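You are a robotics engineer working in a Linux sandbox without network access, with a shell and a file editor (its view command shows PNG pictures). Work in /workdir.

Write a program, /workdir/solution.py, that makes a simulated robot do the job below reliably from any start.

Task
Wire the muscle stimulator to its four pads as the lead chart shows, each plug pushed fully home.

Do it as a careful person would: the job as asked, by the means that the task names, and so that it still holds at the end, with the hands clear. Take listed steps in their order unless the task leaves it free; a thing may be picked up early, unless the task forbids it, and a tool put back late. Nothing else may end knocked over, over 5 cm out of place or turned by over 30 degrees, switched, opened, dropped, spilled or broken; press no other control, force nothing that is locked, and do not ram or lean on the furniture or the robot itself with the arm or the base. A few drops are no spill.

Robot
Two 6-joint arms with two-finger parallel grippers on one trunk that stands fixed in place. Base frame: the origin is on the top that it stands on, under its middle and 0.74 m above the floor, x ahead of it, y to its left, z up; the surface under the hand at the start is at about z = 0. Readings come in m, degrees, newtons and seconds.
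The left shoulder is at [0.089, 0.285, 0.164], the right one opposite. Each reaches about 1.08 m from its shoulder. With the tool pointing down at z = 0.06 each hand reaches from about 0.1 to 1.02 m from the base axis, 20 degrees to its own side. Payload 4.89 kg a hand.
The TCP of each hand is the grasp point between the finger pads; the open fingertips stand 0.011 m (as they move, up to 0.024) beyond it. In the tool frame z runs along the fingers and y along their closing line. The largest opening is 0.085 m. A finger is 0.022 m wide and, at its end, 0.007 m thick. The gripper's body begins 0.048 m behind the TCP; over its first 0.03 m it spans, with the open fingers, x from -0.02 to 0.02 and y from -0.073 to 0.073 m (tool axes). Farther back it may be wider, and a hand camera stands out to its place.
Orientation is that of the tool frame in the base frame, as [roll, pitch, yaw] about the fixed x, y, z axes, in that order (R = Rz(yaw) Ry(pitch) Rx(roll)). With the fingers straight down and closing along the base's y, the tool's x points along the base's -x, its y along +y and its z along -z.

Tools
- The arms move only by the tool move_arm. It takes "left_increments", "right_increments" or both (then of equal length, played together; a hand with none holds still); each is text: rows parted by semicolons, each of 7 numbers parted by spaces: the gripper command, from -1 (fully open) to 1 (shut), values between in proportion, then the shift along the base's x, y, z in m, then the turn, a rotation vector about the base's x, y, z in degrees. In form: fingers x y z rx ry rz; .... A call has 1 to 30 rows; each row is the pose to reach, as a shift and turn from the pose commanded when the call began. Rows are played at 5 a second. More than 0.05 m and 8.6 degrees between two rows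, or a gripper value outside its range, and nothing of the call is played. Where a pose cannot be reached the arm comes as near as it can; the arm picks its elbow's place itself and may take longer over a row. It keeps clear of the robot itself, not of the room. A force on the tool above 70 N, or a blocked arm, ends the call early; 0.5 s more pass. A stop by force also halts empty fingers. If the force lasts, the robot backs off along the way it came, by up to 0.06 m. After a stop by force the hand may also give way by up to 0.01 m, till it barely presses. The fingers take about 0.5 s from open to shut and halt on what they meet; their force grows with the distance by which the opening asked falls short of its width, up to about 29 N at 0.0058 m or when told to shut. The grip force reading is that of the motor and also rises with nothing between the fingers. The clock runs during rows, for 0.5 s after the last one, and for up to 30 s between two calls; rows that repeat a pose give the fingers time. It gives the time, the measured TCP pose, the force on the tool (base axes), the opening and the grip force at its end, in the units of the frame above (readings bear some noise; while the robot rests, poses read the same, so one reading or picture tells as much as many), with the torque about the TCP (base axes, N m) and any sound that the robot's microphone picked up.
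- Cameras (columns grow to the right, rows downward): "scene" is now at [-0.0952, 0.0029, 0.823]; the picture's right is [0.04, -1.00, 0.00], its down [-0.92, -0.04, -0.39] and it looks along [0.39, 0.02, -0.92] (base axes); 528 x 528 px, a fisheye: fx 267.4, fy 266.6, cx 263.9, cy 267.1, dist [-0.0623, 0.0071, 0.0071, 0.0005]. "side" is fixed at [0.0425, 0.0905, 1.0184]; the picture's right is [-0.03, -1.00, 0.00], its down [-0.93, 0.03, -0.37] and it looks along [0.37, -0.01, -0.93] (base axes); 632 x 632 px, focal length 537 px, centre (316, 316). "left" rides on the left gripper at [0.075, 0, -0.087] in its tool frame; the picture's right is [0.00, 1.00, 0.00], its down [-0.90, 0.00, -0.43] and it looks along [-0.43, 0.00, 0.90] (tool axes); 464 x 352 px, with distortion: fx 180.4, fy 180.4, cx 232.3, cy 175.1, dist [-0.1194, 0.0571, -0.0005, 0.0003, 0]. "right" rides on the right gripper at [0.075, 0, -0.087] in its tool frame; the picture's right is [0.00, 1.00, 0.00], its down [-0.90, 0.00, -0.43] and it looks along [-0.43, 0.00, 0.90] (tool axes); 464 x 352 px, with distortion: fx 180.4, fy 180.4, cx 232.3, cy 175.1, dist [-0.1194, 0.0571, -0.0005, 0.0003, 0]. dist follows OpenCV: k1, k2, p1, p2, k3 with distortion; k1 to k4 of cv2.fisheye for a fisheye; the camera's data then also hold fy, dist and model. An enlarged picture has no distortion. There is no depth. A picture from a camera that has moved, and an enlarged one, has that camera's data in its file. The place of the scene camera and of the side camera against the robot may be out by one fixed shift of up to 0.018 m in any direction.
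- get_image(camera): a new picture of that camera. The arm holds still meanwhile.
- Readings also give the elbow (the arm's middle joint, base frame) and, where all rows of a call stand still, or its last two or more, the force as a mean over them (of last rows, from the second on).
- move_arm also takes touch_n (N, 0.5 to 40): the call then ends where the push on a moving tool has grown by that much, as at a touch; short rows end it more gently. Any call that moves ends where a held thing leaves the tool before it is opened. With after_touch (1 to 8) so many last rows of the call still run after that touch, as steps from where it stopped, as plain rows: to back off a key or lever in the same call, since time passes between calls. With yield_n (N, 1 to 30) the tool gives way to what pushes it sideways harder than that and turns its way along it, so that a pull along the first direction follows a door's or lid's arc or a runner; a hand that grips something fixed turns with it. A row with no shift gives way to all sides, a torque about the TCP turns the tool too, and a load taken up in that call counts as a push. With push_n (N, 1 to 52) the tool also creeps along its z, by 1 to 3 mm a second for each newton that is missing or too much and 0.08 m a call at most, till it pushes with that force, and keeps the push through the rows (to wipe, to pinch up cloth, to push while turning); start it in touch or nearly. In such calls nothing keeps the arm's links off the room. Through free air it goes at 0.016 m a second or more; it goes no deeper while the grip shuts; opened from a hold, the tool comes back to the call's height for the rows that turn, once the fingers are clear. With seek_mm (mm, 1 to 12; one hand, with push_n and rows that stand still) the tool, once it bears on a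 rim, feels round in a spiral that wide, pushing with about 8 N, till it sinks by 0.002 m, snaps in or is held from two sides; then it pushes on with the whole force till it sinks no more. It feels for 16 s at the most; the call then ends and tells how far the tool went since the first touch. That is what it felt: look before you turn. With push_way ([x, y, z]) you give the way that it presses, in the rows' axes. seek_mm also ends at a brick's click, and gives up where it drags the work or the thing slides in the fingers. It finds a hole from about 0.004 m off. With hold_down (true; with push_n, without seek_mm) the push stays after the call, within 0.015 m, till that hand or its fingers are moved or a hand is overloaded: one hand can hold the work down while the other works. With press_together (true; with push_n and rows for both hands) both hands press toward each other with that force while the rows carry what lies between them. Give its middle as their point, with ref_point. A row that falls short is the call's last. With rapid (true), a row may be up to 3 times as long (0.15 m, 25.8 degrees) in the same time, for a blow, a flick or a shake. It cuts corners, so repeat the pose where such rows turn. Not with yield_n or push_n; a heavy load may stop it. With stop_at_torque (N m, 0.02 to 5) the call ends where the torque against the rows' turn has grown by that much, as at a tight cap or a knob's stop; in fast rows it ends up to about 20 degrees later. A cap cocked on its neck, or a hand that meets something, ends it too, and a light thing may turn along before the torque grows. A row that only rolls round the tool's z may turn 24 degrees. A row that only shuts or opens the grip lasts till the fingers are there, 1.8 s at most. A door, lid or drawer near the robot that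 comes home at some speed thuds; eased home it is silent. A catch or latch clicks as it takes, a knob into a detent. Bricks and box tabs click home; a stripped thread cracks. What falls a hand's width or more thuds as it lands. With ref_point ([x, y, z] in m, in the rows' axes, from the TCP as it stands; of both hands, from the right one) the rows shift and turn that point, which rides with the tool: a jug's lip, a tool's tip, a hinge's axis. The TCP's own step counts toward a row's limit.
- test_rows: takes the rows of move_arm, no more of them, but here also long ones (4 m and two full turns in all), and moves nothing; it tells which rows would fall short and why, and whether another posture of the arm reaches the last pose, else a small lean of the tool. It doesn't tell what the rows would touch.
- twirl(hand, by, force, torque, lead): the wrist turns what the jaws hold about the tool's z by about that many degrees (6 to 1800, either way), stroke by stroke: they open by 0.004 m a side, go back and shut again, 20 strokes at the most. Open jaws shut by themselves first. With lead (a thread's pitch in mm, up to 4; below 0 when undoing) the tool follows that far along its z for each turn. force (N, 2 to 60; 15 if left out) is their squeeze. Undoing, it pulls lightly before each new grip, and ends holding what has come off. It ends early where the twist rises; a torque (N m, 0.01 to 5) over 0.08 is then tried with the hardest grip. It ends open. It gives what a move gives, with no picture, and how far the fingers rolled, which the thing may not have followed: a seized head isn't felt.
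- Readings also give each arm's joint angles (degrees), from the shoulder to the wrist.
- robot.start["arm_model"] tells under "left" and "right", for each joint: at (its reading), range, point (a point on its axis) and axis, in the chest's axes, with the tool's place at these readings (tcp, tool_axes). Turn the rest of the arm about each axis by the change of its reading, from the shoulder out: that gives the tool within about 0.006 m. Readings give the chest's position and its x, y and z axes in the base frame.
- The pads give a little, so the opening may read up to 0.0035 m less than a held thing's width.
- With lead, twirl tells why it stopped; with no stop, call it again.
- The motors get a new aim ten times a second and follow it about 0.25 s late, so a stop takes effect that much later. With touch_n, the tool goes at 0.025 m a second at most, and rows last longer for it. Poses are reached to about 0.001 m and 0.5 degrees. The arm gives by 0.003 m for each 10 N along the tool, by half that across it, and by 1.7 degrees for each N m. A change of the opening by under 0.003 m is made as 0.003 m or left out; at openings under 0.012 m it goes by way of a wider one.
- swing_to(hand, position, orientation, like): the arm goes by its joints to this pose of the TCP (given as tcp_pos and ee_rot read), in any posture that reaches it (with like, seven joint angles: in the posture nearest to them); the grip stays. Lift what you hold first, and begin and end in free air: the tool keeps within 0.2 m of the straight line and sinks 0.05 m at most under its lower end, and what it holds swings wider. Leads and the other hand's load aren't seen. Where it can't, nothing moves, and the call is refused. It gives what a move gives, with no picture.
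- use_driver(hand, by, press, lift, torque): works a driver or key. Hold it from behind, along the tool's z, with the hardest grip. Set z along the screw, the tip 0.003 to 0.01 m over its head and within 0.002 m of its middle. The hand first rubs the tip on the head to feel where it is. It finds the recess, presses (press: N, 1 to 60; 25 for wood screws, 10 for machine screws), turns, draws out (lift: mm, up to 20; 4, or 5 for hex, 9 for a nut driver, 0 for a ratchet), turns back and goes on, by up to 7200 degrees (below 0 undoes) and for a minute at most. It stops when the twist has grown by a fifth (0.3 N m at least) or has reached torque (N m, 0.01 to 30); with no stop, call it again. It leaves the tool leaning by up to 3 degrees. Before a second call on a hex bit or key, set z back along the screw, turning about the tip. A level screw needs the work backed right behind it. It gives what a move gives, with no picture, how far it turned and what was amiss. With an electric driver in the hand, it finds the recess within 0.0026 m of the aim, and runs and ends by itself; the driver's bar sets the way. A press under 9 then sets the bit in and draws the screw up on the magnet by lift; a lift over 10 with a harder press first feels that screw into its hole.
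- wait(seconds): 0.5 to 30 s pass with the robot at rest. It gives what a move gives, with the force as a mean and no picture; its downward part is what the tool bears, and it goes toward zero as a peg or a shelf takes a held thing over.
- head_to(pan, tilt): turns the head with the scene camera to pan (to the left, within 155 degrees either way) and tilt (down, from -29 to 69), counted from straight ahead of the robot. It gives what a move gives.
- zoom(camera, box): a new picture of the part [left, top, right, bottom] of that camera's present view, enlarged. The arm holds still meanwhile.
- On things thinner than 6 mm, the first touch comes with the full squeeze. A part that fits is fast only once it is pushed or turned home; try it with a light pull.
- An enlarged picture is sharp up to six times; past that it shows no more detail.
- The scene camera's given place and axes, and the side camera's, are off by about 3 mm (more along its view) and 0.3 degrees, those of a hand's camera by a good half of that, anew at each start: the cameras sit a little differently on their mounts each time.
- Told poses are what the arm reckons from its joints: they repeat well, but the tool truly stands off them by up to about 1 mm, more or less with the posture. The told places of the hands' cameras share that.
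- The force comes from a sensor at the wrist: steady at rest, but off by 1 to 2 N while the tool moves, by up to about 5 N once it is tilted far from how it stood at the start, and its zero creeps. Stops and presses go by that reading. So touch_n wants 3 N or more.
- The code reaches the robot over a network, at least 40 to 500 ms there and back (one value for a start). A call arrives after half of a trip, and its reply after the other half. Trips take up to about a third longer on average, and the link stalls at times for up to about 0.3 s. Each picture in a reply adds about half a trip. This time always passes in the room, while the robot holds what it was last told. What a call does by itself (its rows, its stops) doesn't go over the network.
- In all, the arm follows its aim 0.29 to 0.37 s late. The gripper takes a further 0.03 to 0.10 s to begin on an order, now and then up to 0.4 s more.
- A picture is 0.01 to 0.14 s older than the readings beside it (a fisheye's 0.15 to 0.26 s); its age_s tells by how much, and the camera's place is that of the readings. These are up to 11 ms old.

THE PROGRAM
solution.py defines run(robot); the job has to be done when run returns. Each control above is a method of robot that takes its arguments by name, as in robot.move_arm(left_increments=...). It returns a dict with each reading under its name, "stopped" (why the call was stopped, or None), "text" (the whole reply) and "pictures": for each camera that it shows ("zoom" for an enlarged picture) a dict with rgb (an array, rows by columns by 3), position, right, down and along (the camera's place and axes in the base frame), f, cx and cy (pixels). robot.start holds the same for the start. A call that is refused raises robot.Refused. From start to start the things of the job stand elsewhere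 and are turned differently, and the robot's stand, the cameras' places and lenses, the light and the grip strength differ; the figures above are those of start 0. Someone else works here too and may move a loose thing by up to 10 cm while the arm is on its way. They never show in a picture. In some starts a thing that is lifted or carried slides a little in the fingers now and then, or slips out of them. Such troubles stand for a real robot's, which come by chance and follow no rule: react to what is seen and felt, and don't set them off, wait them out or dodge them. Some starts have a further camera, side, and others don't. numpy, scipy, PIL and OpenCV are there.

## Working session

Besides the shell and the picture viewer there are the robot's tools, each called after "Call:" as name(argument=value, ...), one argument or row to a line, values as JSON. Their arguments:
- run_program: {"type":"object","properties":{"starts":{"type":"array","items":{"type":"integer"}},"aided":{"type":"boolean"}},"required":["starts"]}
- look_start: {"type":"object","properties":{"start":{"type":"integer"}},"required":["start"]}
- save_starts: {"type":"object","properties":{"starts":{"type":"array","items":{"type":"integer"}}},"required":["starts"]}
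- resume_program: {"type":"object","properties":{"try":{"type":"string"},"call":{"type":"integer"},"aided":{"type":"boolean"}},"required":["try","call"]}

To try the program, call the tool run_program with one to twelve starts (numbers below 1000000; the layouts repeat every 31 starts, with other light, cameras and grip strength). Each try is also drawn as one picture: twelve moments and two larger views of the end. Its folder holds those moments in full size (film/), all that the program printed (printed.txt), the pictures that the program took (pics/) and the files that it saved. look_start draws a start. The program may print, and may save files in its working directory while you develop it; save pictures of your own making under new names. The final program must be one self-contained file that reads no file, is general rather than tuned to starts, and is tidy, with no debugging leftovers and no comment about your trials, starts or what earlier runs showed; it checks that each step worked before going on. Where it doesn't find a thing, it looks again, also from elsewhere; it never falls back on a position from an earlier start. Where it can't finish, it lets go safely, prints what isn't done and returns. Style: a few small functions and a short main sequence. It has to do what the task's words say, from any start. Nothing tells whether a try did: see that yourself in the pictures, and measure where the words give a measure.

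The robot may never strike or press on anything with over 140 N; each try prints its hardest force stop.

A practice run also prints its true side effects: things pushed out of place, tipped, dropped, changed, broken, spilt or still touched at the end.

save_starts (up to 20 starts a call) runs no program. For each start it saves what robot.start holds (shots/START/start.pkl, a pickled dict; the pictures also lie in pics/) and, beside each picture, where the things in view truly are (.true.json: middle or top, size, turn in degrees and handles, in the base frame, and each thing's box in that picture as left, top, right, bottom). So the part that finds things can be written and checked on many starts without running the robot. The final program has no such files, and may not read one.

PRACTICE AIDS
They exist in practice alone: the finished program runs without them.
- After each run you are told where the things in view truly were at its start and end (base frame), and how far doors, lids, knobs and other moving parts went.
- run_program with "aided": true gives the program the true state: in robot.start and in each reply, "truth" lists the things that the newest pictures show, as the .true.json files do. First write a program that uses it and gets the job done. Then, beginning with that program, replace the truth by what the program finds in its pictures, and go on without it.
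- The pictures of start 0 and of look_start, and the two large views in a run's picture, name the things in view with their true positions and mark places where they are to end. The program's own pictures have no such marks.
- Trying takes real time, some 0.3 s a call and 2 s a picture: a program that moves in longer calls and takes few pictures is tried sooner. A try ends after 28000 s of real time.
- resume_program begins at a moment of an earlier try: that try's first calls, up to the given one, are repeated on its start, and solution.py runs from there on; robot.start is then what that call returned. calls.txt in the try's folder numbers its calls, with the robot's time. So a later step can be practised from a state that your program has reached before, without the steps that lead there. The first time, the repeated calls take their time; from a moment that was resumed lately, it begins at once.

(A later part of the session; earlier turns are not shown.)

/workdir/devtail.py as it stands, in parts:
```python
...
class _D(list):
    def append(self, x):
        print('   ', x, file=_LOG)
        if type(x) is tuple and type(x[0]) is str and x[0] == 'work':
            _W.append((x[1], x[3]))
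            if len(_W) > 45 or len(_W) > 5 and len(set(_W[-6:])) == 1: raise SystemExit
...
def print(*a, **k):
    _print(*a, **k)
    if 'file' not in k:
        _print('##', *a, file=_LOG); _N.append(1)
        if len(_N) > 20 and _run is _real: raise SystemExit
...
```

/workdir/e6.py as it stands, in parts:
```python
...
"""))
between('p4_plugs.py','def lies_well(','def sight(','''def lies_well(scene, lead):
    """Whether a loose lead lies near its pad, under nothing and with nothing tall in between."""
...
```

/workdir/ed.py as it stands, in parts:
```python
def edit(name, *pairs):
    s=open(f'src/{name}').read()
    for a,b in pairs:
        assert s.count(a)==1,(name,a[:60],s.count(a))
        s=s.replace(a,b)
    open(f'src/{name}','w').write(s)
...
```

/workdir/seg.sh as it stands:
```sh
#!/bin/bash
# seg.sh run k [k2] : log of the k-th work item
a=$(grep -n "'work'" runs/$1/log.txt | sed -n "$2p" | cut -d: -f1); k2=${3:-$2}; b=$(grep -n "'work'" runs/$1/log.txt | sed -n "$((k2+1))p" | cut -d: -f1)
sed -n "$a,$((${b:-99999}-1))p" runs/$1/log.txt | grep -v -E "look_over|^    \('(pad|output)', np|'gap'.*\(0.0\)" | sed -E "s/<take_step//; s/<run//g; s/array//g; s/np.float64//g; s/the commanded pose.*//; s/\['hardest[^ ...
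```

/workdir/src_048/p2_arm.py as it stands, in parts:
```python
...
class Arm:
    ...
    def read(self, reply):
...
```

```bash
cd /workdir && cat > q.py <<'E'
import glob,re,numpy as np
from scipy.spatial.transform import Rotation as Ro
rows=[]
for f in sorted(glob.glob('runs/0[34]*/log.txt')):
    L=open(f).read().split('\n'); g=[float(m.group(1)) for l in L if (m:=re.search(r'grip<take<pick.* w [\d.]+ ([\d.]+)',l))]
    cur=None
    for l in L:
        m=re.search(r'(bear_down<\w+).* \[(-?\d+), (-?\d+), (-?\d+)\] F \[(.*?)\] w ([\d.]+)',l)
        if m:
            R=Ro.from_euler('xyz',[float(m.group(k)) for k in (2,3,4)],degrees=True).as_matrix()
            if cur is None: cur=[f[5:-8],m.group(1)[10:],np.median(g) if g else 0,round(np.degrees(np.arcsin(R[2,0]))),round(np.degrees(np.arcsin(R[2,1]))),[],[],0]; rows.append(cur)
            cur[5].append(float(m.group(6))); cur[6].append(eval(m.group(5))[2]); cur[7]+='limit' in l
        elif 'ease_off' in l: cur=None
print(len(rows),sum(r[1]=='tip_up' for r in rows))
for r in rows:
    if max(r[5])>0.016 or r[7] or (r[1]=='tip_up' and max(r[5])>0.003): print(r[:5],[round(w*1000) for w in r[5]],[round(x) for x in r[6]],r[7])
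from collections import Counter
print(sorted(Counter((abs(r[3])//15*15,abs(r[4])//15*15) for r in rows if r[1]!='tip_up').items()))
print(sorted({round(r[2]) for r in rows}))
print([(r[2],r[3],r[4],max(r[5])) for r in rows if r[1]=='tip_up'])
E
python q.py | sed 's/np.float64//g' | cut -c1-900; grep -n "opening = 0.012" -B3 -A3 src_028/p4*.py | head -20; W=150 ./seg.sh 051_start23 1 | grep -v "look<\|state\|space" | cut -c1-150
```

```text
208 34
['033_start20', 'push_home', (28.6), 0, -35] [17] [36] 0
['034_start20', 'push_home', (28.85), 22, -27] [18] [38] 0
['034_start20', 'push_home', (28.85), 0, -35] [17, 17] [35, 43] 0
['034_start20', 'push_home', (28.85), 0, -35] [17, 17] [30, 36] 0
['035_start14', 'push_home', (40.85), -9, 55] [17] [46] 0
['035_start20', 'push_home', (28.8), 0, 36] [17, 17, 17] [36, 42, 43] 0
['042_start16', 'push_home', (37.9), -9, 55] [16, 16, 16] [40, 40, 40] 0
['042_start45', 'push_home', (43.8), -9, 55] [16, 16] [48, 51] 0
['042_start51', 'push_home', (40.95), 0, 35] [16, 16, 16, 16, 16] [32, 34, 36, 37, 30] 0
['042_start51', 'push_home', (40.95), 0, -35] [16, 16, 16, 16, 16] [35, 40, 41, 40, 27] 0
['042_start51', 'push_home', (40.95), 0, -35] [16, 16, 16, 16] [35, 40, 40, 40] 0
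['045_start82', 'push_home', (29.85), 0, -35] [16, 16, 16, 16] [20, 35, 36, 37] 0
['046_start35', 'push_home', (24.55), -4, -14] [10, 11, 11, 11, 86, 86, 86, 86] [41, 42, 41, 42, 34, 38, 41, 40] 0
['046_start76', 'push_home', (30.8), 25, -46] [17, 18] [45, 49] 0
['046_start76', 'push_home', (30.8), 2, 15] [14, 13, 22, 15, 13, 11, 10] [32, 0, 46, 45, 45, 45, 45] 0
['047_start107', 'push_home', (35.75), 25, -46] [17, 18, 18, 18, 18, 18, 18] [48, 50, 50, 50, 50, 50, 50] 0
['047_start107', 'push_home', (35.75), 5, 36] [16, 16, 16] [42, 45, 46] 0
['047_start144', 'push_home', (38.0), 7, 55] [16, 16, 17, 17] [43, 45, 47, 45] 0
['048_start21', 'push_home', (38.95), -13, -7] [14, 12, 13, 11, 12, 12, 12, 12] [43, 2, 3, 46, 45, 45, 45, 47] 1
['048_start25', 'push_home', (21.700000000000003), -1, -16] [20, 74, 62, 62, 67, 70, 72] [36, 5, 10, 2, 4, 4, 48] 0
['048_start25', 'push_home', (21.700000000000003), -16, 2] [16, 17, 10, 17, 18, 8, 8, 10, 6, 15, 14, 15] [44, 50, 51, 49, 48, 51, 49, 52, 53, 51, 49, 50] 0
['048_start25', 'push_home', (21.700000000000003), 15, -2] [15, 16, 17, 18, 17, 16, 17, 17, 17, 17] [48, 50, 50, 50, 50, 48, 50, 50, 52, 51] 0
['048_start25', 'push_home', (21.700000000000003), 26, 23] [22, 9, 11, 11, 11, 11, 11] [38, 5, 50, 48, 50, 49, 50] 0
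['048_start25', 'push_home', (21.700000000000003), -16, -3] [17, 17, 18, 18] [43, 44, 44, 45] 0
['048_start25', 'push_home', (21.700000000000003), -15, -2] [14, 2, 17, 16, 12, 15, 15, 13, 18, 13, 18, 18, 13, 16, 14, 12] [39, 38, 38, 44, 2, 40, 41, 2, 37, 4, 38, 41, 4, 40, 4, 40] 0
['048_start26', 'push_home', (37.8), 0, -35] [16, 16] [29, 34] 0
[((0, 0), 54), ((0, 15), 15), ((0, 30), 18), ((0, 45), 7), ((15, 0), 17), ((15, 15), 14), ((15, 30), 2), ((15, 45), 5), ((30, 0), 16), ((30, 15), 3), ((45, 0), 8), ((45, 15), 10), ((60, 0), 5)]
[22, 23, 25, 29, 30, 31, 32, 33, 34, 35, 36, 37, 38, 39, 40, 41, 42, 43, 44]
[((40.75), 0, 21, 0.0), ((40.75), 0, 37, 0.0), ((36.8), 25, 19, 0.0), ((40.599999999999994), 0, 52, 0.0), ((40.599999999999994), 0, 52, 0.0), ((41.8), 0, -21, 0.0), ((22.85), 0, -21, 0.0), ((39.9), 0, 52, 0.0), ((42.1), 0, -21, 0.0), ((22.65), 0, -21, 0.0), ((40.85), 0, 52, 0.0), ((40.85), 0, 37, 0.0), ((41.75), 0, -21, 0.0), ((28.85), 0, -21, 0.0), ((39.849999999999994), 0, -21, 0.0), ((37.9), 0, 21, 0.0), ((33.75), 0, -21, 0.0), ((43.8), 0, 52, 0.0), ((43.8), 0, 52, 0.0), ((29.05), 0, -21, 0.0), ((42.7), 0, -21, 0.0), ((35.8), 0, -21, 0.0), ((42.9), 0, 21, 0.0), ((24.55), 0, -21, 0.0), ((30.799999999999997), 0, -21, 0.0), ((39.7), 0, -21, 0.0), ((30.8), 25, 33, 0.0), ((30.8), 0, 52, 0.0), ((35.75), 25, 33, 0.0), ((35.75), 0, 52, 0.0), ((38.95), 0, -21, 0.0), ((36.9), 0, 36, 0.0), ((21.700000000000003), 1, -37, 0.0), ((21.700000000000003), -25, -19, 0.0)]
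268-                         0.025, -0.012)
269-        if choice is None:
270-            break
271:        arm.opening = 0.012
272-        try:
273-            travel(arm, scene, backed(choice[0], 0.06))
274-        except Trouble:
 ('work', 'yellow', [], 'tug_cord', ([0.1224, 0.1473, 0.028 ]), [])
20 t760 travel<hover_views<arched_places r [0.1245 0.2421 0.2407] [-179, -1, -1] F [-0.1, -0.8, -0.1] w 0.0194 0.1 
21 t761 travel<hover_views<arched_places r [0.0569 0.251 0.2197] [180, 0, 5] F [-0.2, 0.1, -0.5] w 0.0194 0.1 
23 t766 travel<hover_views<arched_places r [0.0867 0.2358 0.2205] [180, 0, -120] F [-0.5, 0.0, 0.1] w 0.0194 0.1 
24 t771 travel<hover_views<arched_places r [0.1142 0.2185 0.2203] [180, 0, 115] F [-0.2, 0.1, -0.2] w 0.0194 0.1 
26 t773 rise<retire<hover_views r [0.1139 0.2187 0.2596] [180, 0, 115] F [-0.1, -0.4, -0.8] w 0.0194 0.0 
27 t778 travel<retire<hover_views r [-0.0069 -0.2453 0.6809] [180, 3, -115] F [-0.3, -0.6, -0.4] w 0.0194 0.0 
28 t780 travel<retire<hover_views r [-0.0397 -0.2133 0.6719] [-180, 0, -100] F [0.2, -0.4, -0.2] w 0.0194 0.1 
 ('draw', 'right', ([0.068 , 0.2707, 0.0905]), (0.13563966468465424), ([0.136 , 0.0628, 0.045 ]))
29 t785 travel<tug_cord r [0.0803 0.251 0.2555] [-180, 0, -48] F [0.2, -0.7, 0.1] w 0.0256 0.1 
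30 t786 travel<tug_cord r [0.0676 0.2709 0.1802] [180, 0, -40] F [0.1, -0.3, 0.2] w 0.0256 0.0 
31 t787 come_down<tug_cord r [0.0679 0.2709 0.1123] [180, 0, -40] F [-0.5, -0.2, 0.0] w 0.0256 0.1 
32 t789 come_down<tug_cord r [0.068 0.2711 0.0907] [180, 0, -40] F [-0.9, 0.2, -0.3] w 0.0256 0.1 
33 t790 grip<tug_cord r [0.068 0.2711 0.0908] [180, 0, -40] F [-0.6, 0.0, -0.6] w 0.0014 30.0 
34 t797 tug_cord r [0.1077 0.1503 0.1296] [-180, 0, -40] F [-0.4, 0.5, -0.3] w 0.0014 29.9 
35 t804 tug_cord r [0.1359 0.0629 0.0798] [-180, 0, -40] F [0.0, 0.1, 0.4] w 0.0014 29.3 
36 t806 tug_cord r [0.1359 0.0628 0.045 ] [-180, 0, -40] F [-0.1, 0.1, 0.0] w 0.0014 30.0 
37 t807 grip<release<let_go r [0.1359 0.0628 0.045 ] [-180, 0, -40] F [0.2, -0.6, -0.4] w 0.0256 0.1 
38 t809 let_go<tug_cord r [0.1359 0.0625 0.165 ] [-180, 0, -40] F [-0.6, 1.3, -1.7] w 0.0259 0.2 
39 t814 rise<retire<withdraw r [0.136 0.0628 0.2598] [-180, 0, -40] F [-0.1, -0.2, -0.5] w 0.0256 0.0 
40 t817 travel<retire<withdraw r [-0.0396 -0.2143 0.6727] [180, 0, -100] F [0.3, -0.1, 0.0] w 0.0256 0.0 
```

```bash
cd /workdir && python - <<'E'
from ed import *
edit('p4_plugs.py',("arm.opening = 0.012\n","arm.opening = 0\n"))
E
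for k in 6 8 10 19 25; do W=160 ./seg.sh 048_start25 $k | grep -v "travel<retire\|rise<\|state" | sed -n '1,/^##/p' | tail -9 | cut -c1-160; echo; done; python sv.py 048_start25 6 8 10 14 19 22
```

```text
 ('pushed', 26.3, ([12.3534, -7.6067, -3.3939]))
192 t396 ease_off<push_home<plug_in r [0.3606 0.4175 0.1013] [179, 16, -90] F [0.6, -0.5, 0.5] w 0.012 0.4 row 3 (right hand): the held thing left the tool; 
193 t397 ease_off<push_home<plug_in r [0.3618 0.4011 0.1592] [178, 16, -90] F [0.3, -0.9, -1.1] w 0.012 0.1 
197 t413 plug_in l [0.2463 0.5802 0.053 ] [150, 5, -1] F [-1.7, -1.5, 1.3] w 0.0115 21.6 
198 t415 plug_in l [0.2275 0.5802 0.1246] [150, 5, -2] F [-2.2, -1.5, 1.2] w 0.0115 21.2 
199 t416 take_aim<plug_in l [0.2771 0.5814 0.1209] [150, 5, -2] F [-2.1, -1.5, 1.2] w 0.0115 22.2 
200 z055 look<take_aim<plug_in left real 518
 ('flat', (0.2), ([ 0.3412, 0.5094, -0.0001, 3.9095, -0.5791, -0.415 ]))
## red lead: the muscle stimulator is not where it should be

311 t664 move_lead l [0.251 0.6701 0.2078] [180, 0, 0] F [0.6, 0.1, -0.7] w 0.0025 21.1 oF [4.2, 18.9, 42.9] ['stops so far: 1, the hardest at 70 N'] 
312 t672 move_lead l [0.2518 0.6706 0.3849] [-180, 0, 0] F [0.2, -0.1, -0.6] w 0.0025 21.5 oF [3.9, 19.3, 42.4] ['stops so far: 1, the hardest at 70 N'] 
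313 t680 move_lead l [0.2515 0.6701 0.5608] [180, 0, 0] F [0.0, 0.2, -0.6] w 0.0025 22.0 oF [4.1, 19.7, 42.7] ['stops so far: 1, the hardest at 70 N'] 
314 t683 move_lead l [0.2505 0.6703 0.6203] [-180, 0, 0] F [0.2, -0.1, -0.6] w 0.0025 21.7 oF [4.0, 19.9, 42.8] ['stops so far: 1, the hardest at 70 N'] 
315 t685 move_lead r [0.3431 0.4073 0.0956] [-143, 0, -9] F [-5.6, -22.0, 48.9] w 0.0 17.6 ['stops so far: 1, the hardest at 70 N'] 
316 t687 ease_off<move_lead r [0.3436 0.4106 0.1003] [-145, 0, -9] F [1.5, -3.0, -0.6] w 0.0 18.2 ['stops so far: 1, the hardest at 70 N'] 
317 t688 ease_off<move_lead r [0.3381 0.3767 0.1494] [-145, 0, -9] F [0.4, -3.0, -0.6] w 0.0 17.8 ['stops so far: 1, the hardest at 70 N'] 
321 t705 move_lead l [0.1852 0.3396 0.5714] [180, 0, 27] F [0.3, 0.8, -0.1] w 0.0025 21.2 ['stops so far: 1, the hardest at 70 N'] 
## green lead: the left arm did not get there: None

 ('work', 'green', ['pad', 'output'], 'move_lead', ([ 0.372, 0.679, 0. , 170. ]), '')
362 t814 travel<pinch<move_lead l [0.5108 0.384 0.3134] [-180, 0, 146] F [-0.3, -0.5, 0.3] w 0.0205 0.0 ['stops so far: 1, the hardest at 70 N'] 
363 t817 travel<pinch<move_lead l [0.3716 0.6792 0.1131] [-180, 0, 170] F [0.1, -0.2, 0.2] w 0.0205 0.0 ['stops so far: 1, the hardest at 70 N'] 
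364 z081 look<sight<pinch left real 1037
## green lead: the green lead is not where it was

553 z137 look<pick_plug<plug_in right real 1498
 ('plug', 0.94, ([-0.6594, 0.4201, 0.5108, -0.3083, -0.8938, 0.0631]))
 ('hold', ([ 0.0171, -0. , 0.0151]), ([ 0.9408, 0. , -0.3389]))
554 t1248 grip<take<pick_plug r [0.3275 0.0883 0.027 ] [180, 20, -13] F [0.0, -1.2, 3.4] w 0.012 21.4 ['stops so far: 1, the hardest at 70 N'] 
555 t1250 pick_plug<plug_in r [0.3267 0.0877 0.1065] [180, 20, -13] F [0.2, -0.7, 0.1] w 0.012 22.2 ['stops so far: 1, the hardest at 70 N'] 
556 z138 look<check_hold<pick_plug right real 1502
 ('plug', 0.53, ([ 0.5547, 0.206 , -0.029 , -0.0028, -0.2777, 0.0084]))
 ('aside', -0.21, -0.76, 0.6)
## yellow lead: there is no room to put its plug in

763 t1727 ease_off<push_home<plug_in r [0.4045 0.3922 0.1499] [152, 22, -96] F [0.0, -2.4, 0.3] w 0.0115 0.2 oF [-6.2, -0.3, 1.2] ['stops so far: 1, the hardest
767 t1741 plug_in l [0.2541 0.4635 0.0553] [170, 4, -10] F [-0.3, -0.4, 0.2] w 0.012 22.0 ['stops so far: 1, the hardest at 70 N'] 
768 t1744 plug_in l [0.2513 0.4628 0.1266] [170, 4, -10] F [-0.7, -0.5, 0.0] w 0.012 21.5 ['stops so far: 1, the hardest at 70 N'] 
769 t1744 take_aim<plug_in l [0.2849 0.4575 0.1235] [170, 4, -10] F [-0.8, -0.5, 0.5] w 0.012 21.9 ['stops so far: 1, the hardest at 70 N'] 
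770 z183 look<take_aim<plug_in left real 2313
 ('flat', (0.98), ([ 0.3578, 0.5098, -0.0008, -10.2271, -0.2829, -0.2877]))
771 z184 look<check_hold<plug_in left real 2314
 ('plug', 0.26, ([ 1.2876, -0.069 , -0.2188, -0.044 , -0.0369, -0.1276]))
## green lead: the green plug is not where it should be
```

View /workdir/v/m.png

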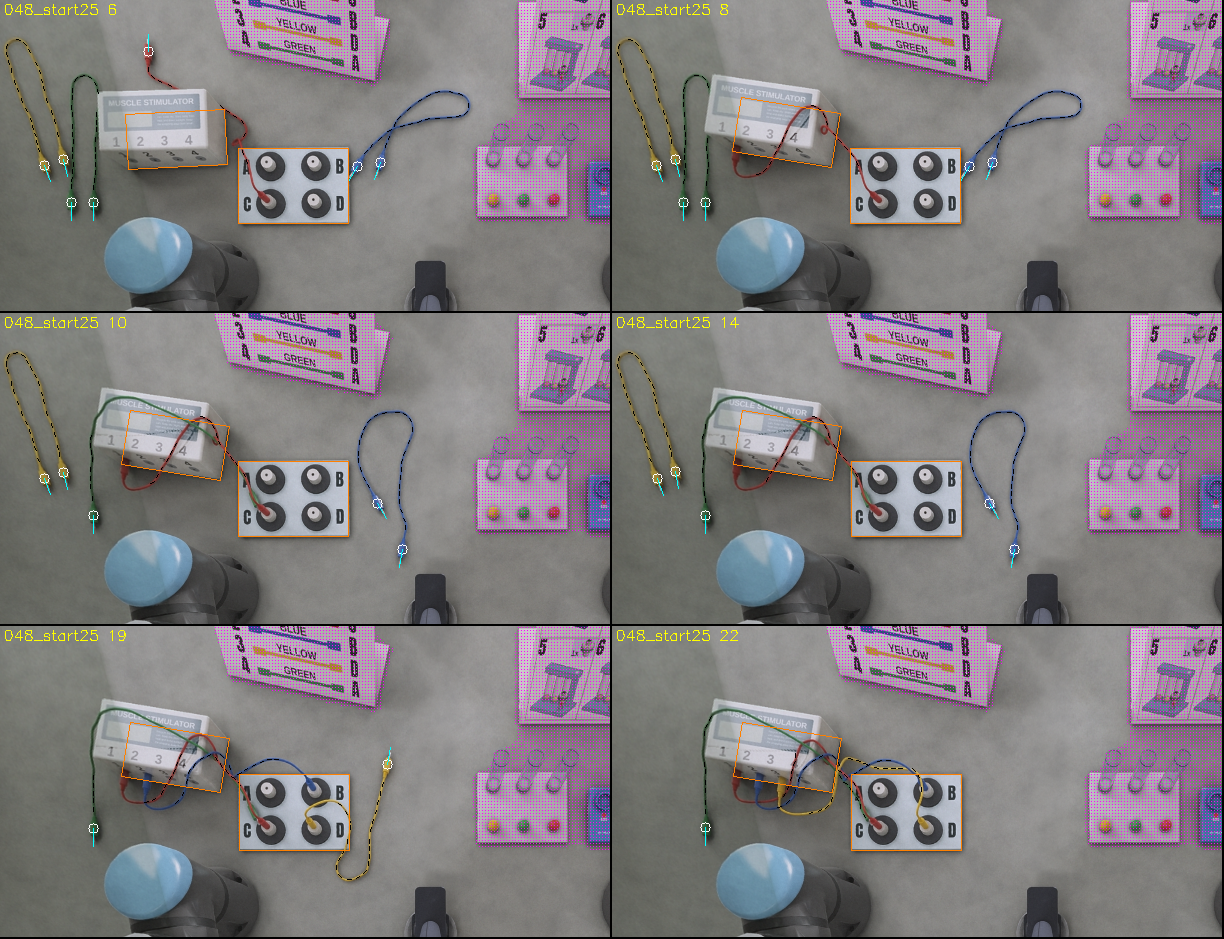

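```bash
cd /workdir && for r in 048_start25 046_start113 042_start51; do grep -n -B3 -m1 "passed its limit" runs/$r/log.txt | sed -E "s/<take_step//; s/<run//g; s/ +/ /g" | cut -c1-210; echo; done; grep -l "passed its limit" runs/04*/log.txt
```

```text
335-234 t489 bear_down<push_home<plug_in r [0.3701 0.4201 0.1009] [-178, -16, 90] F [3.2, -0.5, 49.6] w 0.0165 7.9 oF [-2.0, 0.2, -4.1] 
336-235 t491 bear_down<push_home<plug_in r [0.3696 0.42 0.1008] [-179, -16, 90] F [7.5, -0.4, 50.3] w 0.0173 9.3 oF [-1.9, 0.5, -4.2] 
337-236 t492 bear_down<push_home<plug_in r [0.3694 0.4202 0.1008] [-179, -16, 90] F [9.8, 0.0, 50.3] w 0.0175 9.9 oF [-1.8, 0.2, -4.5] 
338:237 t494 push<push_home<plug_in l [0.2768 0.5836 0.0554] [175, -5, -3] F [2.1, 0.8, -2.2] w 0.012 21.7 ['stops so far: 1, the hardest at 70 N'] row 10 (right hand): the force on the tool passed its limit at

73-47 t111 move_lead r [0.1157 0.138 0.2033] [-180, 0, 163] F [-0.1, -0.4, -0.3] w 0.0015 37.2 
74-48 t113 move_lead r [0.1159 0.1385 0.3717] [-180, 0, 163] F [-0.4, -0.5, -0.3] w 0.0015 37.7 
75-49 t116 move_lead r [0.1164 0.1383 0.5399] [-180, 0, 163] F [-0.1, -0.7, -0.5] w 0.0015 37.8 
76:50 t120 move_lead r [0.3242 0.0653 0.3452] [-180, 0, -180] F [-0.2, -0.3, -0.2] w 0.0012 43.1 ['stops so far: 1, the hardest at 70 N'] row 17 (right hand): the force on the tool passed its limit at 70 N (the

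68-42 t89 come_down<pinch<move_lead r [0.1236 0.1365 0.0448] [180, 0, 167] F [0.3, -0.1, 0.1] w 0.02 0.0 
69-43 t91 come_down<pinch<move_lead r [0.1234 0.136 0.0238] [180, 0, 167] F [-0.2, -0.7, 4.0] w 0.02 0.8 
70-44 z020 look<pinch<move_lead right real 115
71:45 t92 grip<take<pinch r [0.1233 0.1361 0.024 ] [-180, 0, 167] F [0.1, 0.1, 0.3] w 0.0033 4.4 ['stops so far: 1, the hardest at 70 N'] row 1 (right hand): the force on the tool passed its limit at 70 N (the 

runs/042_start51/log.txt
runs/046_start113/log.txt
runs/048_start21/log.txt
runs/048_start25/log.txt
```

```bash
cd /workdir; ls; wc -l src/*; cat build.sh
```

```text
__pycache__
a.txt
b.txt
br.py
build.sh
cal.py
cal2.py
cb.py
cb2.py
devlib.py
devtail.py
dp.py
e2.py
e3.py
e4.py
e5.py
e6.py
ed.py
fitc.py
fz.py
held.py
hp.py
hw.py
hw2.py
hw_028_start1.pkl
hw_030_start3.pkl
ko.py
ko2.py
ko3.py
ko4.py
ko5.py
lay.pkl
letters.pkl
lg.sh
lt.py
meas.py
mm.py
mont.py
pics
pl.py
plan.py
pm.py
pm2.py
pre.py
q.py
reach.py
rect.py
runs
seat.py
seat2.py
seg.py
seg.sh
shots
sl.py
solution.py
sp.py
sq.py
src
src_021
src_022
src_023
src_028
src_030
src_033
src_034
src_035
src_042
src_045
src_046
src_047
src_048
st.py
st1.py
st2.py
st3.py
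st4.py
st5.py
start0
sv.py
sw.py
sw2.py
t1.py
t10.py
t11.py
t12.py
t13.py
t14.py
t15.py
t16.py
t17.py
t2.py
t3.py
t4.py
t5.py
t6.py
t7.py
t8.py
t9.py
tab.py
tb.py
tm.py
tv.py
tv1.py
v
vz.py
wk.sh
zz.py
    88 src/p0_head.py
   375 src/p1_vision.py
   204 src/p2_arm.py
   373 src/p3_scene.py
   513 src/p4_plugs.py
   432 src/p5_cords.py
   142 src/p6_main.py
  2127 total
#!/bin/bash
# build.sh [final | trialfile]
cd /workdir
if [ "$1" = final ]; then cat src/p[0-8]*.py | grep -v DEBUG | cat -s > /dev/null; python strip.py; else cat src/p[0-8]*.py $1 devtail.py > solution.py; fi
python -m py_compile solution.py
```

```bash
cd /workdir; cat src/p0_head.py src/p2_arm.py
```

```text
"""Wire the muscle stimulator to its four pads as the lead chart shows.

The head camera surveys the table and reads the chart. The right hand seats each lead's plugs,
first in the pad, then in the output, aiming with its own camera. A lead that it cannot take
where it lies is carried by its cord to a free place first. Lengths are in m, angles in degrees.
"""
from contextlib import suppress
from dataclasses import dataclass, field
from functools import partial
from itertools import islice, permutations, product

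import cv2
import numpy as np
from numpy.lib.stride_tricks import sliding_window_view
from scipy import ndimage
from scipy.optimize import least_squares
from scipy.sparse.csgraph import dijkstra
from scipy.spatial import cKDTree
from scipy.spatial.distance import cdist
from scipy.spatial.transform import Rotation

X, Y, UP = np.eye(3)

HUES = {'red': -30, 'blue': 113, 'yellow': -80, 'green': -163}
CHROMA = {'red': 0.8, 'blue': 0.75, 'yellow': 0.9, 'green': 0.47}
GLYPHS = {'A': '0698880 0799991 0898992 0995993 2993993 3992994 4991895 5995996 6999997 7972698 8950498',
          'B': '7999871 8997997 8980898 8980897 8998992 8998994 8980898 8980799 9970898 9999996 8999861',
          'C': '0589851 5999996 8981899 8980899 8980344 8980000 8970676 9970898 9981998 6999996 0589851',
          'D': '8898861 8999997 8980899 8980799 8980899 8980898 8980898 8980898 9980898 9999995 9999861'}
LETTER_SPOTS = np.stack(np.meshgrid(np.arange(-23, 24) / 21, np.arange(-26, 27) / 33), -1)

PIN, BODY, PLUG_RADIUS, FILLET, CORD = 0.014, 0.0282, 0.006, 0.001, 0.5
SLEEVE, SLEEVE_RADII = 0.01, (0.004, 0.0028)
BOARD, BOARD_TOP = (-0.075, 0.075, -0.11, 0.11), 0.008
DISC_RADIUS, DISC_TOP, HOLE_RADIUS = 0.0289, 0.01, 0.0023
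PADS = np.array([[u, v, 0.028] for u in (0.037, -0.037) for v in (0.045, -0.045)])
CASE, CASE_TOP = (-0.055, 0.055, -0.1, 0.1), 0.074
LABEL, DISPLAY = (-0.02, 0.0435, -0.0878, 0.0878), (-0.0136, 0.0152, -0.0002, 0.08)
SOCKETS = np.array([[-0.055, v, 0.036] for v in (0.066, 0.022, -0.022, -0.066)])
HOME = 0.002
THINGS = {'pad': 'pad board', 'output': 'muscle stimulator'}
SHAPES = {'pad': (BOARD, BOARD_TOP), 'output': (CASE, CASE_TOP)}


class Trouble(Exception):
    """A step did not work."""


# ---------------------------------------------------------------- geometry

def unit(v):
    return v / np.linalg.norm(v, axis=-1, keepdims=True)


def turn(axis, degrees):
    return Rotation.from_rotvec(np.asarray(axis) * degrees, degrees=True).as_matrix()


def angle_of(R):
    return np.degrees(np.arccos(np.clip((np.trace(R) - 1) / 2, -1, 1)))


def heading(degrees):
    return turn(UP, degrees)[:, 0]


def tilted(pose):
    return turn(UP, pose[3]) @ turn([*pose[4:], 0, 0, 0][:3], 1)


def placed(pose, points):
    """Base-frame places of points of a thing whose pose is (x, y, z, yaw), or that with roll and pitch."""
    return np.asarray(points) @ tilted(pose).T + pose[:3]


def grid(low, high, step):
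    """Points (x, y) of a rectangle, x along the rows."""
    return np.stack(np.meshgrid(*(np.arange(a, b + step / 2, step) for a, b in zip(low, high)), indexing='ij'), -1)


def at_height(xy, z):
    return np.concatenate([xy, np.full(np.shape(xy)[:-1] + (1,), z)], -1)


def inside(u, v, box):
    return (u > box[0]) & (u < box[1]) & (v > box[2]) & (v < box[3])


# ---------------------------------------------------------------- the arms

SHOULDER, UPPER_ARM, FOREARM, SIDESTEP, WRIST, TOOL = np.array([0.06, -0.42, 0.164]), 0.425, 0.392, 0.134, 0.1, 0.242
MIRROR = {'right': np.array([1, 1, 1]), 'left': np.array([1, -1, 1])}
LIMITS = np.array([[-160, 160], [-85, 100], [12, 163], [-58, 265], [15, 165], [-168, 168]])
OTHER = {'right': 'left', 'left': 'right'}
LINK_CAPS = np.array([0, 0, 0, 0.012])
PARK = np.array([80, -15, 45, 30, 90, 0])
FINGERTIP, PAD_HALF = 0.0235, 0.011
LENS_PLACE, LENS_AXES = np.array([0.075, 0, -0.087]), np.array([[0, -0.9, -0.43], [1, 0, 0], [0, -0.43, 0.9]])
# Balls (x, y, z, radius) that cover the nearly shut hand and its camera, in the tool frame.
HAND_BALLS = np.array([(x, side * y, z, r) for side in (1, -1) for x, y, z, r in (
    (0.006, 0.017, 0.018, 0.005), (-0.006, 0.017, 0.018, 0.005), (0, 0.014, 0.005, 0.01), (0, 0.019, -0.01, 0.012),
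    (0, 0.03, -0.03, 0.016), (0, 0.038, -0.05, 0.018), (0, 0.048, -0.07, 0.019))] + [
    (0.081, 0, -0.1, 0.026), (0.05, 0, -0.125, 0.02), (-0.016, 0, -0.06, 0.02), (0, 0, -0.1, 0.04), (0, 0, -0.14, 0.04),
    (0, 0, -0.19, 0.042)])
FINGER_BALLS = HAND_BALLS[:, 2] > 0
KNUCKLE_EDGES = np.array([(0.0165, y, z, 0) for y in (0.019, -0.019) for z in np.linspace(-0.06, -0.02, 11)])


def ball_chain(start, end, radius, count):
    return np.c_[np.linspace(start, end, count), np.full(count, radius)]


POST_BALLS = np.vstack([ball_chain([0, 0, 0.02], [-0.1, 0, 0.8], 0.03, 20), [[0.035, 0, 0.085, 0.03]]])


def forward(hand, q):
    """The TCP pose at these joint angles, and balls covering the arm's outer links and its base."""
    pan, lift, elbow, pitch, swing, roll = np.radians(q)
    out, side = np.array([np.cos(pan), np.sin(pan), 0]), np.array([-np.sin(pan), np.cos(pan), 0])
    joint = SHOULDER + UPPER_ARM * (np.sin(lift) * out + np.cos(lift) * UP)
    wrist = joint + FOREARM * (np.sin(lift + elbow) * out + np.cos(lift + elbow) * UP)
    slope = lift + elbow - pitch
    ahead, below = np.cos(slope) * out - np.sin(slope) * UP, -np.sin(slope) * out - np.cos(slope) * UP
    flange = wrist + SIDESTEP * side + WRIST * ahead
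    z = np.sin(swing) * below + np.cos(swing) * side
    x = -np.cos(roll) * ahead - np.sin(roll) * np.cross(z, ahead)
    links = np.vstack([ball_chain(flange, flange - WRIST * ahead, 0.045, 3),
                       ball_chain(wrist + 0.07 * side, wrist - 0.013 * side, 0.045, 3),
                       ball_chain(wrist, joint, 0.045, 8), ball_chain(joint, joint + 0.147 * side, (0.058, 0.07, 0.097), 3),
                       ball_chain(joint + 0.138 * side, SHOULDER + 0.138 * side, 0.052, 8)[1:-1]])
    base = np.vstack([ball_chain(SHOULDER * [1, 1, 0], SHOULDER - 0.1 * UP, 0.075, 2),
                      ball_chain(SHOULDER - 0.06 * UP, SHOULDER + 0.02 * UP, 0.06, 3),
                      ball_chain(SHOULDER + 0.05 * side, SHOULDER + 0.136 * side, 0.058, 4)])
    m = MIRROR[hand]
    R = np.c_[x * m, np.cross(z * m, x * m), z * m]
    return ((flange + TOOL * z) * m, R), links * np.r_[m, 1], base * np.r_[m, 1]


def hand_balls(pose, balls=HAND_BALLS):
    return np.c_[balls[:, :3] @ pose[1].T + pose[0], balls[:, 3]]


def arm_balls(hand, q):
    pose, links, base = forward(hand, q)
    return np.vstack([hand_balls(pose), links, base + [0, 0, 0, 0.003]])


def strictly(gap):
    """A gap that the robot itself keeps, where falling short counts for much more."""
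    return np.minimum(gap, 6 * gap)


def arms_apart(ours, theirs):
    """The room between one arm's balls and each set of the other's; the hands may come closer than the links."""
    gaps = cdist(theirs.reshape(-1, 4)[:, :3], ours[:, :3]).reshape(-1, len(ours), len(ours)) - theirs[..., 3:] - ours[:, 3]
    gaps[:, :len(HAND_BALLS), :len(HAND_BALLS)] += 0.016
    return strictly(gaps.min((1, 2)) - 0.028)


def gaps_between(ours, theirs):
    """For each of our balls, the gap to the nearest of theirs."""
    return (cdist(ours[:, :3], theirs[:, :3]) - theirs[:, 3]).min(1) - ours[:, 3]


def inverse(hand, pose):
    """Joint angles for a TCP pose, elbow up, or None."""
    p, x, z = (v * MIRROR[hand] for v in (pose[0], pose[1][:, 0], pose[1][:, 2]))
    flange = p - TOOL * z - SHOULDER
    if np.hypot(*flange[:2]) <= SIDESTEP:
        return None
    pan = np.arctan2(flange[1], flange[0]) - np.arcsin(SIDESTEP / np.hypot(*flange[:2]))
    out, side = np.array([np.cos(pan), np.sin(pan), 0]), np.array([-np.sin(pan), np.cos(pan), 0])
    slope = np.arctan2(-z @ out, -z[2])
    ahead = np.cos(slope) * out - np.sin(slope) * UP
    wrist = flange - SIDESTEP * side - WRIST * ahead
    cosine = (wrist @ wrist - UPPER_ARM ** 2 - FOREARM ** 2) / (2 * UPPER_ARM * FOREARM)
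    if abs(cosine) > 1:
        return None
    elbow = np.arccos(cosine)
    lift = np.arctan2(wrist @ out, wrist[2]) - np.arctan2(FOREARM * np.sin(elbow), UPPER_ARM + FOREARM * cosine)
    q = np.degrees([pan, lift, elbow, lift + elbow - slope, np.arccos(np.clip(z @ side, -1, 1)),
                    np.arctan2(-x @ np.cross(z, ahead), -x @ ahead)])
    return q if ((q > LIMITS[:, 0]) & (q < LIMITS[:, 1])).all() else None


def spin(hand, pose):
    """How far the joints have turned the hand about the vertical at a pose."""
    q = inverse(hand, pose)
    return 0 if q is None else q[0] - q[5]


def shifted(pose, by):
    return pose[0] + by, pose[1]


def between(a, b, share):
    turning = Rotation.from_matrix(b[1] @ a[1].T).as_rotvec(degrees=True)
    return a[0] + share * (b[0] - a[0]), turn(turning, share) @ a[1]


def rows_apart(a, b, step):
    return max(np.linalg.norm(a[0] - b[0]) / step, angle_of(a[1] @ b[1].T) / 7)


def straight(start, end, step):
    """Poses along a straight line, one for each row."""
    count = max(1, int(np.ceil(rows_apart(start, end, step))))
    return [between(start, end, k / count) for k in range(1, count + 1)]


def through(corners, step):
    """Poses from corner to corner; each corner is repeated, so that it is not cut."""
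    return [pose for a, b in zip(corners, corners[1:]) for pose in straight(a, b, step) + [b]]


def swung(hand, start, end, step):
    """Poses on the way from one set of joint angles to another, one for each row."""
    probe = [forward(hand, q)[0] for q in np.linspace(start, end, 13)]
    count = int(np.ceil(12.5 * max(rows_apart(a, b, step) for a, b in zip(probe, probe[1:]))))
    return [forward(hand, q)[0] for q in np.linspace(start, end, count + 1)[1:]]


class Arm:
    """One arm, with its latest readings, the sounds of this step, balls that cover it and the pose it was last told."""

    def __init__(self, robot, hand):
        self.robot, self.hand, self.heard = robot, hand, ''
        self.read(robot.start)
        self.told, self.opening, self.bracing = self.pose, min(self.width, 0.085), False
        self.taken_at, self.anchor, self.docked, self.lens_shift = None, None, False, 0

    def read(self, reply):
        def value(name):
            return np.array(reply[f'{self.hand}_{name}'])
        self.pose = value('tcp_pos'), Rotation.from_euler('xyz', value('ee_rot'), degrees=True).as_matrix()
        self.q, self.width, self.force = np.delete(value('joint angles'), 2), value('width'), value('wrist_force')
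        self.stopped = reply['stopped']
        self.heard += reply['text'].partition('heard:')[2].partition('\n')[0]
        self.balls = arm_balls(self.hand, self.q)

    def play(self, poses, at_once=20, **options):
        """Go through these poses, so many in each call; False if the arm was stopped or fell short."""
        for first in range(0, len(poses), at_once):
            part, start = poses[first:first + at_once], self.told
            rows = [[1 - self.opening / 0.0425, *(p - start[0]),
                     *Rotation.from_matrix(R @ start[1].T).as_rotvec(degrees=True)] for p, R in part]
            text = '; '.join(' '.join(f'{number:.5f}' for number in row) for row in rows)
            try:
                self.read(self.robot.move_arm(**{f'{self.hand}_increments': text}, **options))
            except self.robot.Refused as refusal:
                raise Trouble(f'a move of the {self.hand} arm was refused: {refusal}') from refusal
            load, (p, R) = np.linalg.norm(self.force), part[-1]
            if self.stopped or np.linalg.norm(self.pose[0] - p) > 0.003 + 0.0004 * load \
                    or angle_of(self.pose[1] @ R.T) > 3 + 0.1 * load:
                self.told = self.pose
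                return False
            self.told = between(part[-1], self.pose, 0.25 if load < 2.5 else 0)
        return True

    def follow(self, poses, **options):
        if not self.play(poses, **options):
            raise Trouble(f'the {self.hand} arm did not get there: {self.stopped}')

    def go(self, pose, step=0.04, **options):
        self.follow(straight(self.told, pose, step), **options)

    def grip(self, opening):
        self.opening = opening
        self.play([self.told])

    def take(self, anchor):
        """Shut the fingers on a lead whose other end is plugged in at this anchor, if any."""
        self.taken_at, self.anchor = self.pose, anchor
        self.grip(0)

    def release(self, opening):
        self.grip(opening)
        self.taken_at, self.anchor, self.docked = None, None, False

    def look(self, at=None, zoom=1.0):
        """An undistorted picture from the hand camera: all of its view, or enlarged round a point."""
        lens, (p, R) = self.robot.start['pictures'][self.hand], self.pose
        size = np.array(lens['rgb'].shape[1::-1])
        middle = size / 2
        if at is not None:
            ray = (R.T @ (at - p) - LENS_PLACE) @ LENS_AXES
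            middle = np.clip(lens['f'] * ray[:2] / ray[2] + middle, size / zoom / 2, size - size / zoom / 2)
        box = np.r_[middle - size / zoom / 2, middle + size / zoom / 2]
        pic = self.robot.zoom(camera=self.hand, box=np.round(box).astype(int).tolist())['pictures']['zoom']
        return dict(pic, position=pic['position'] + self.lens_shift * R[:, 1])
```

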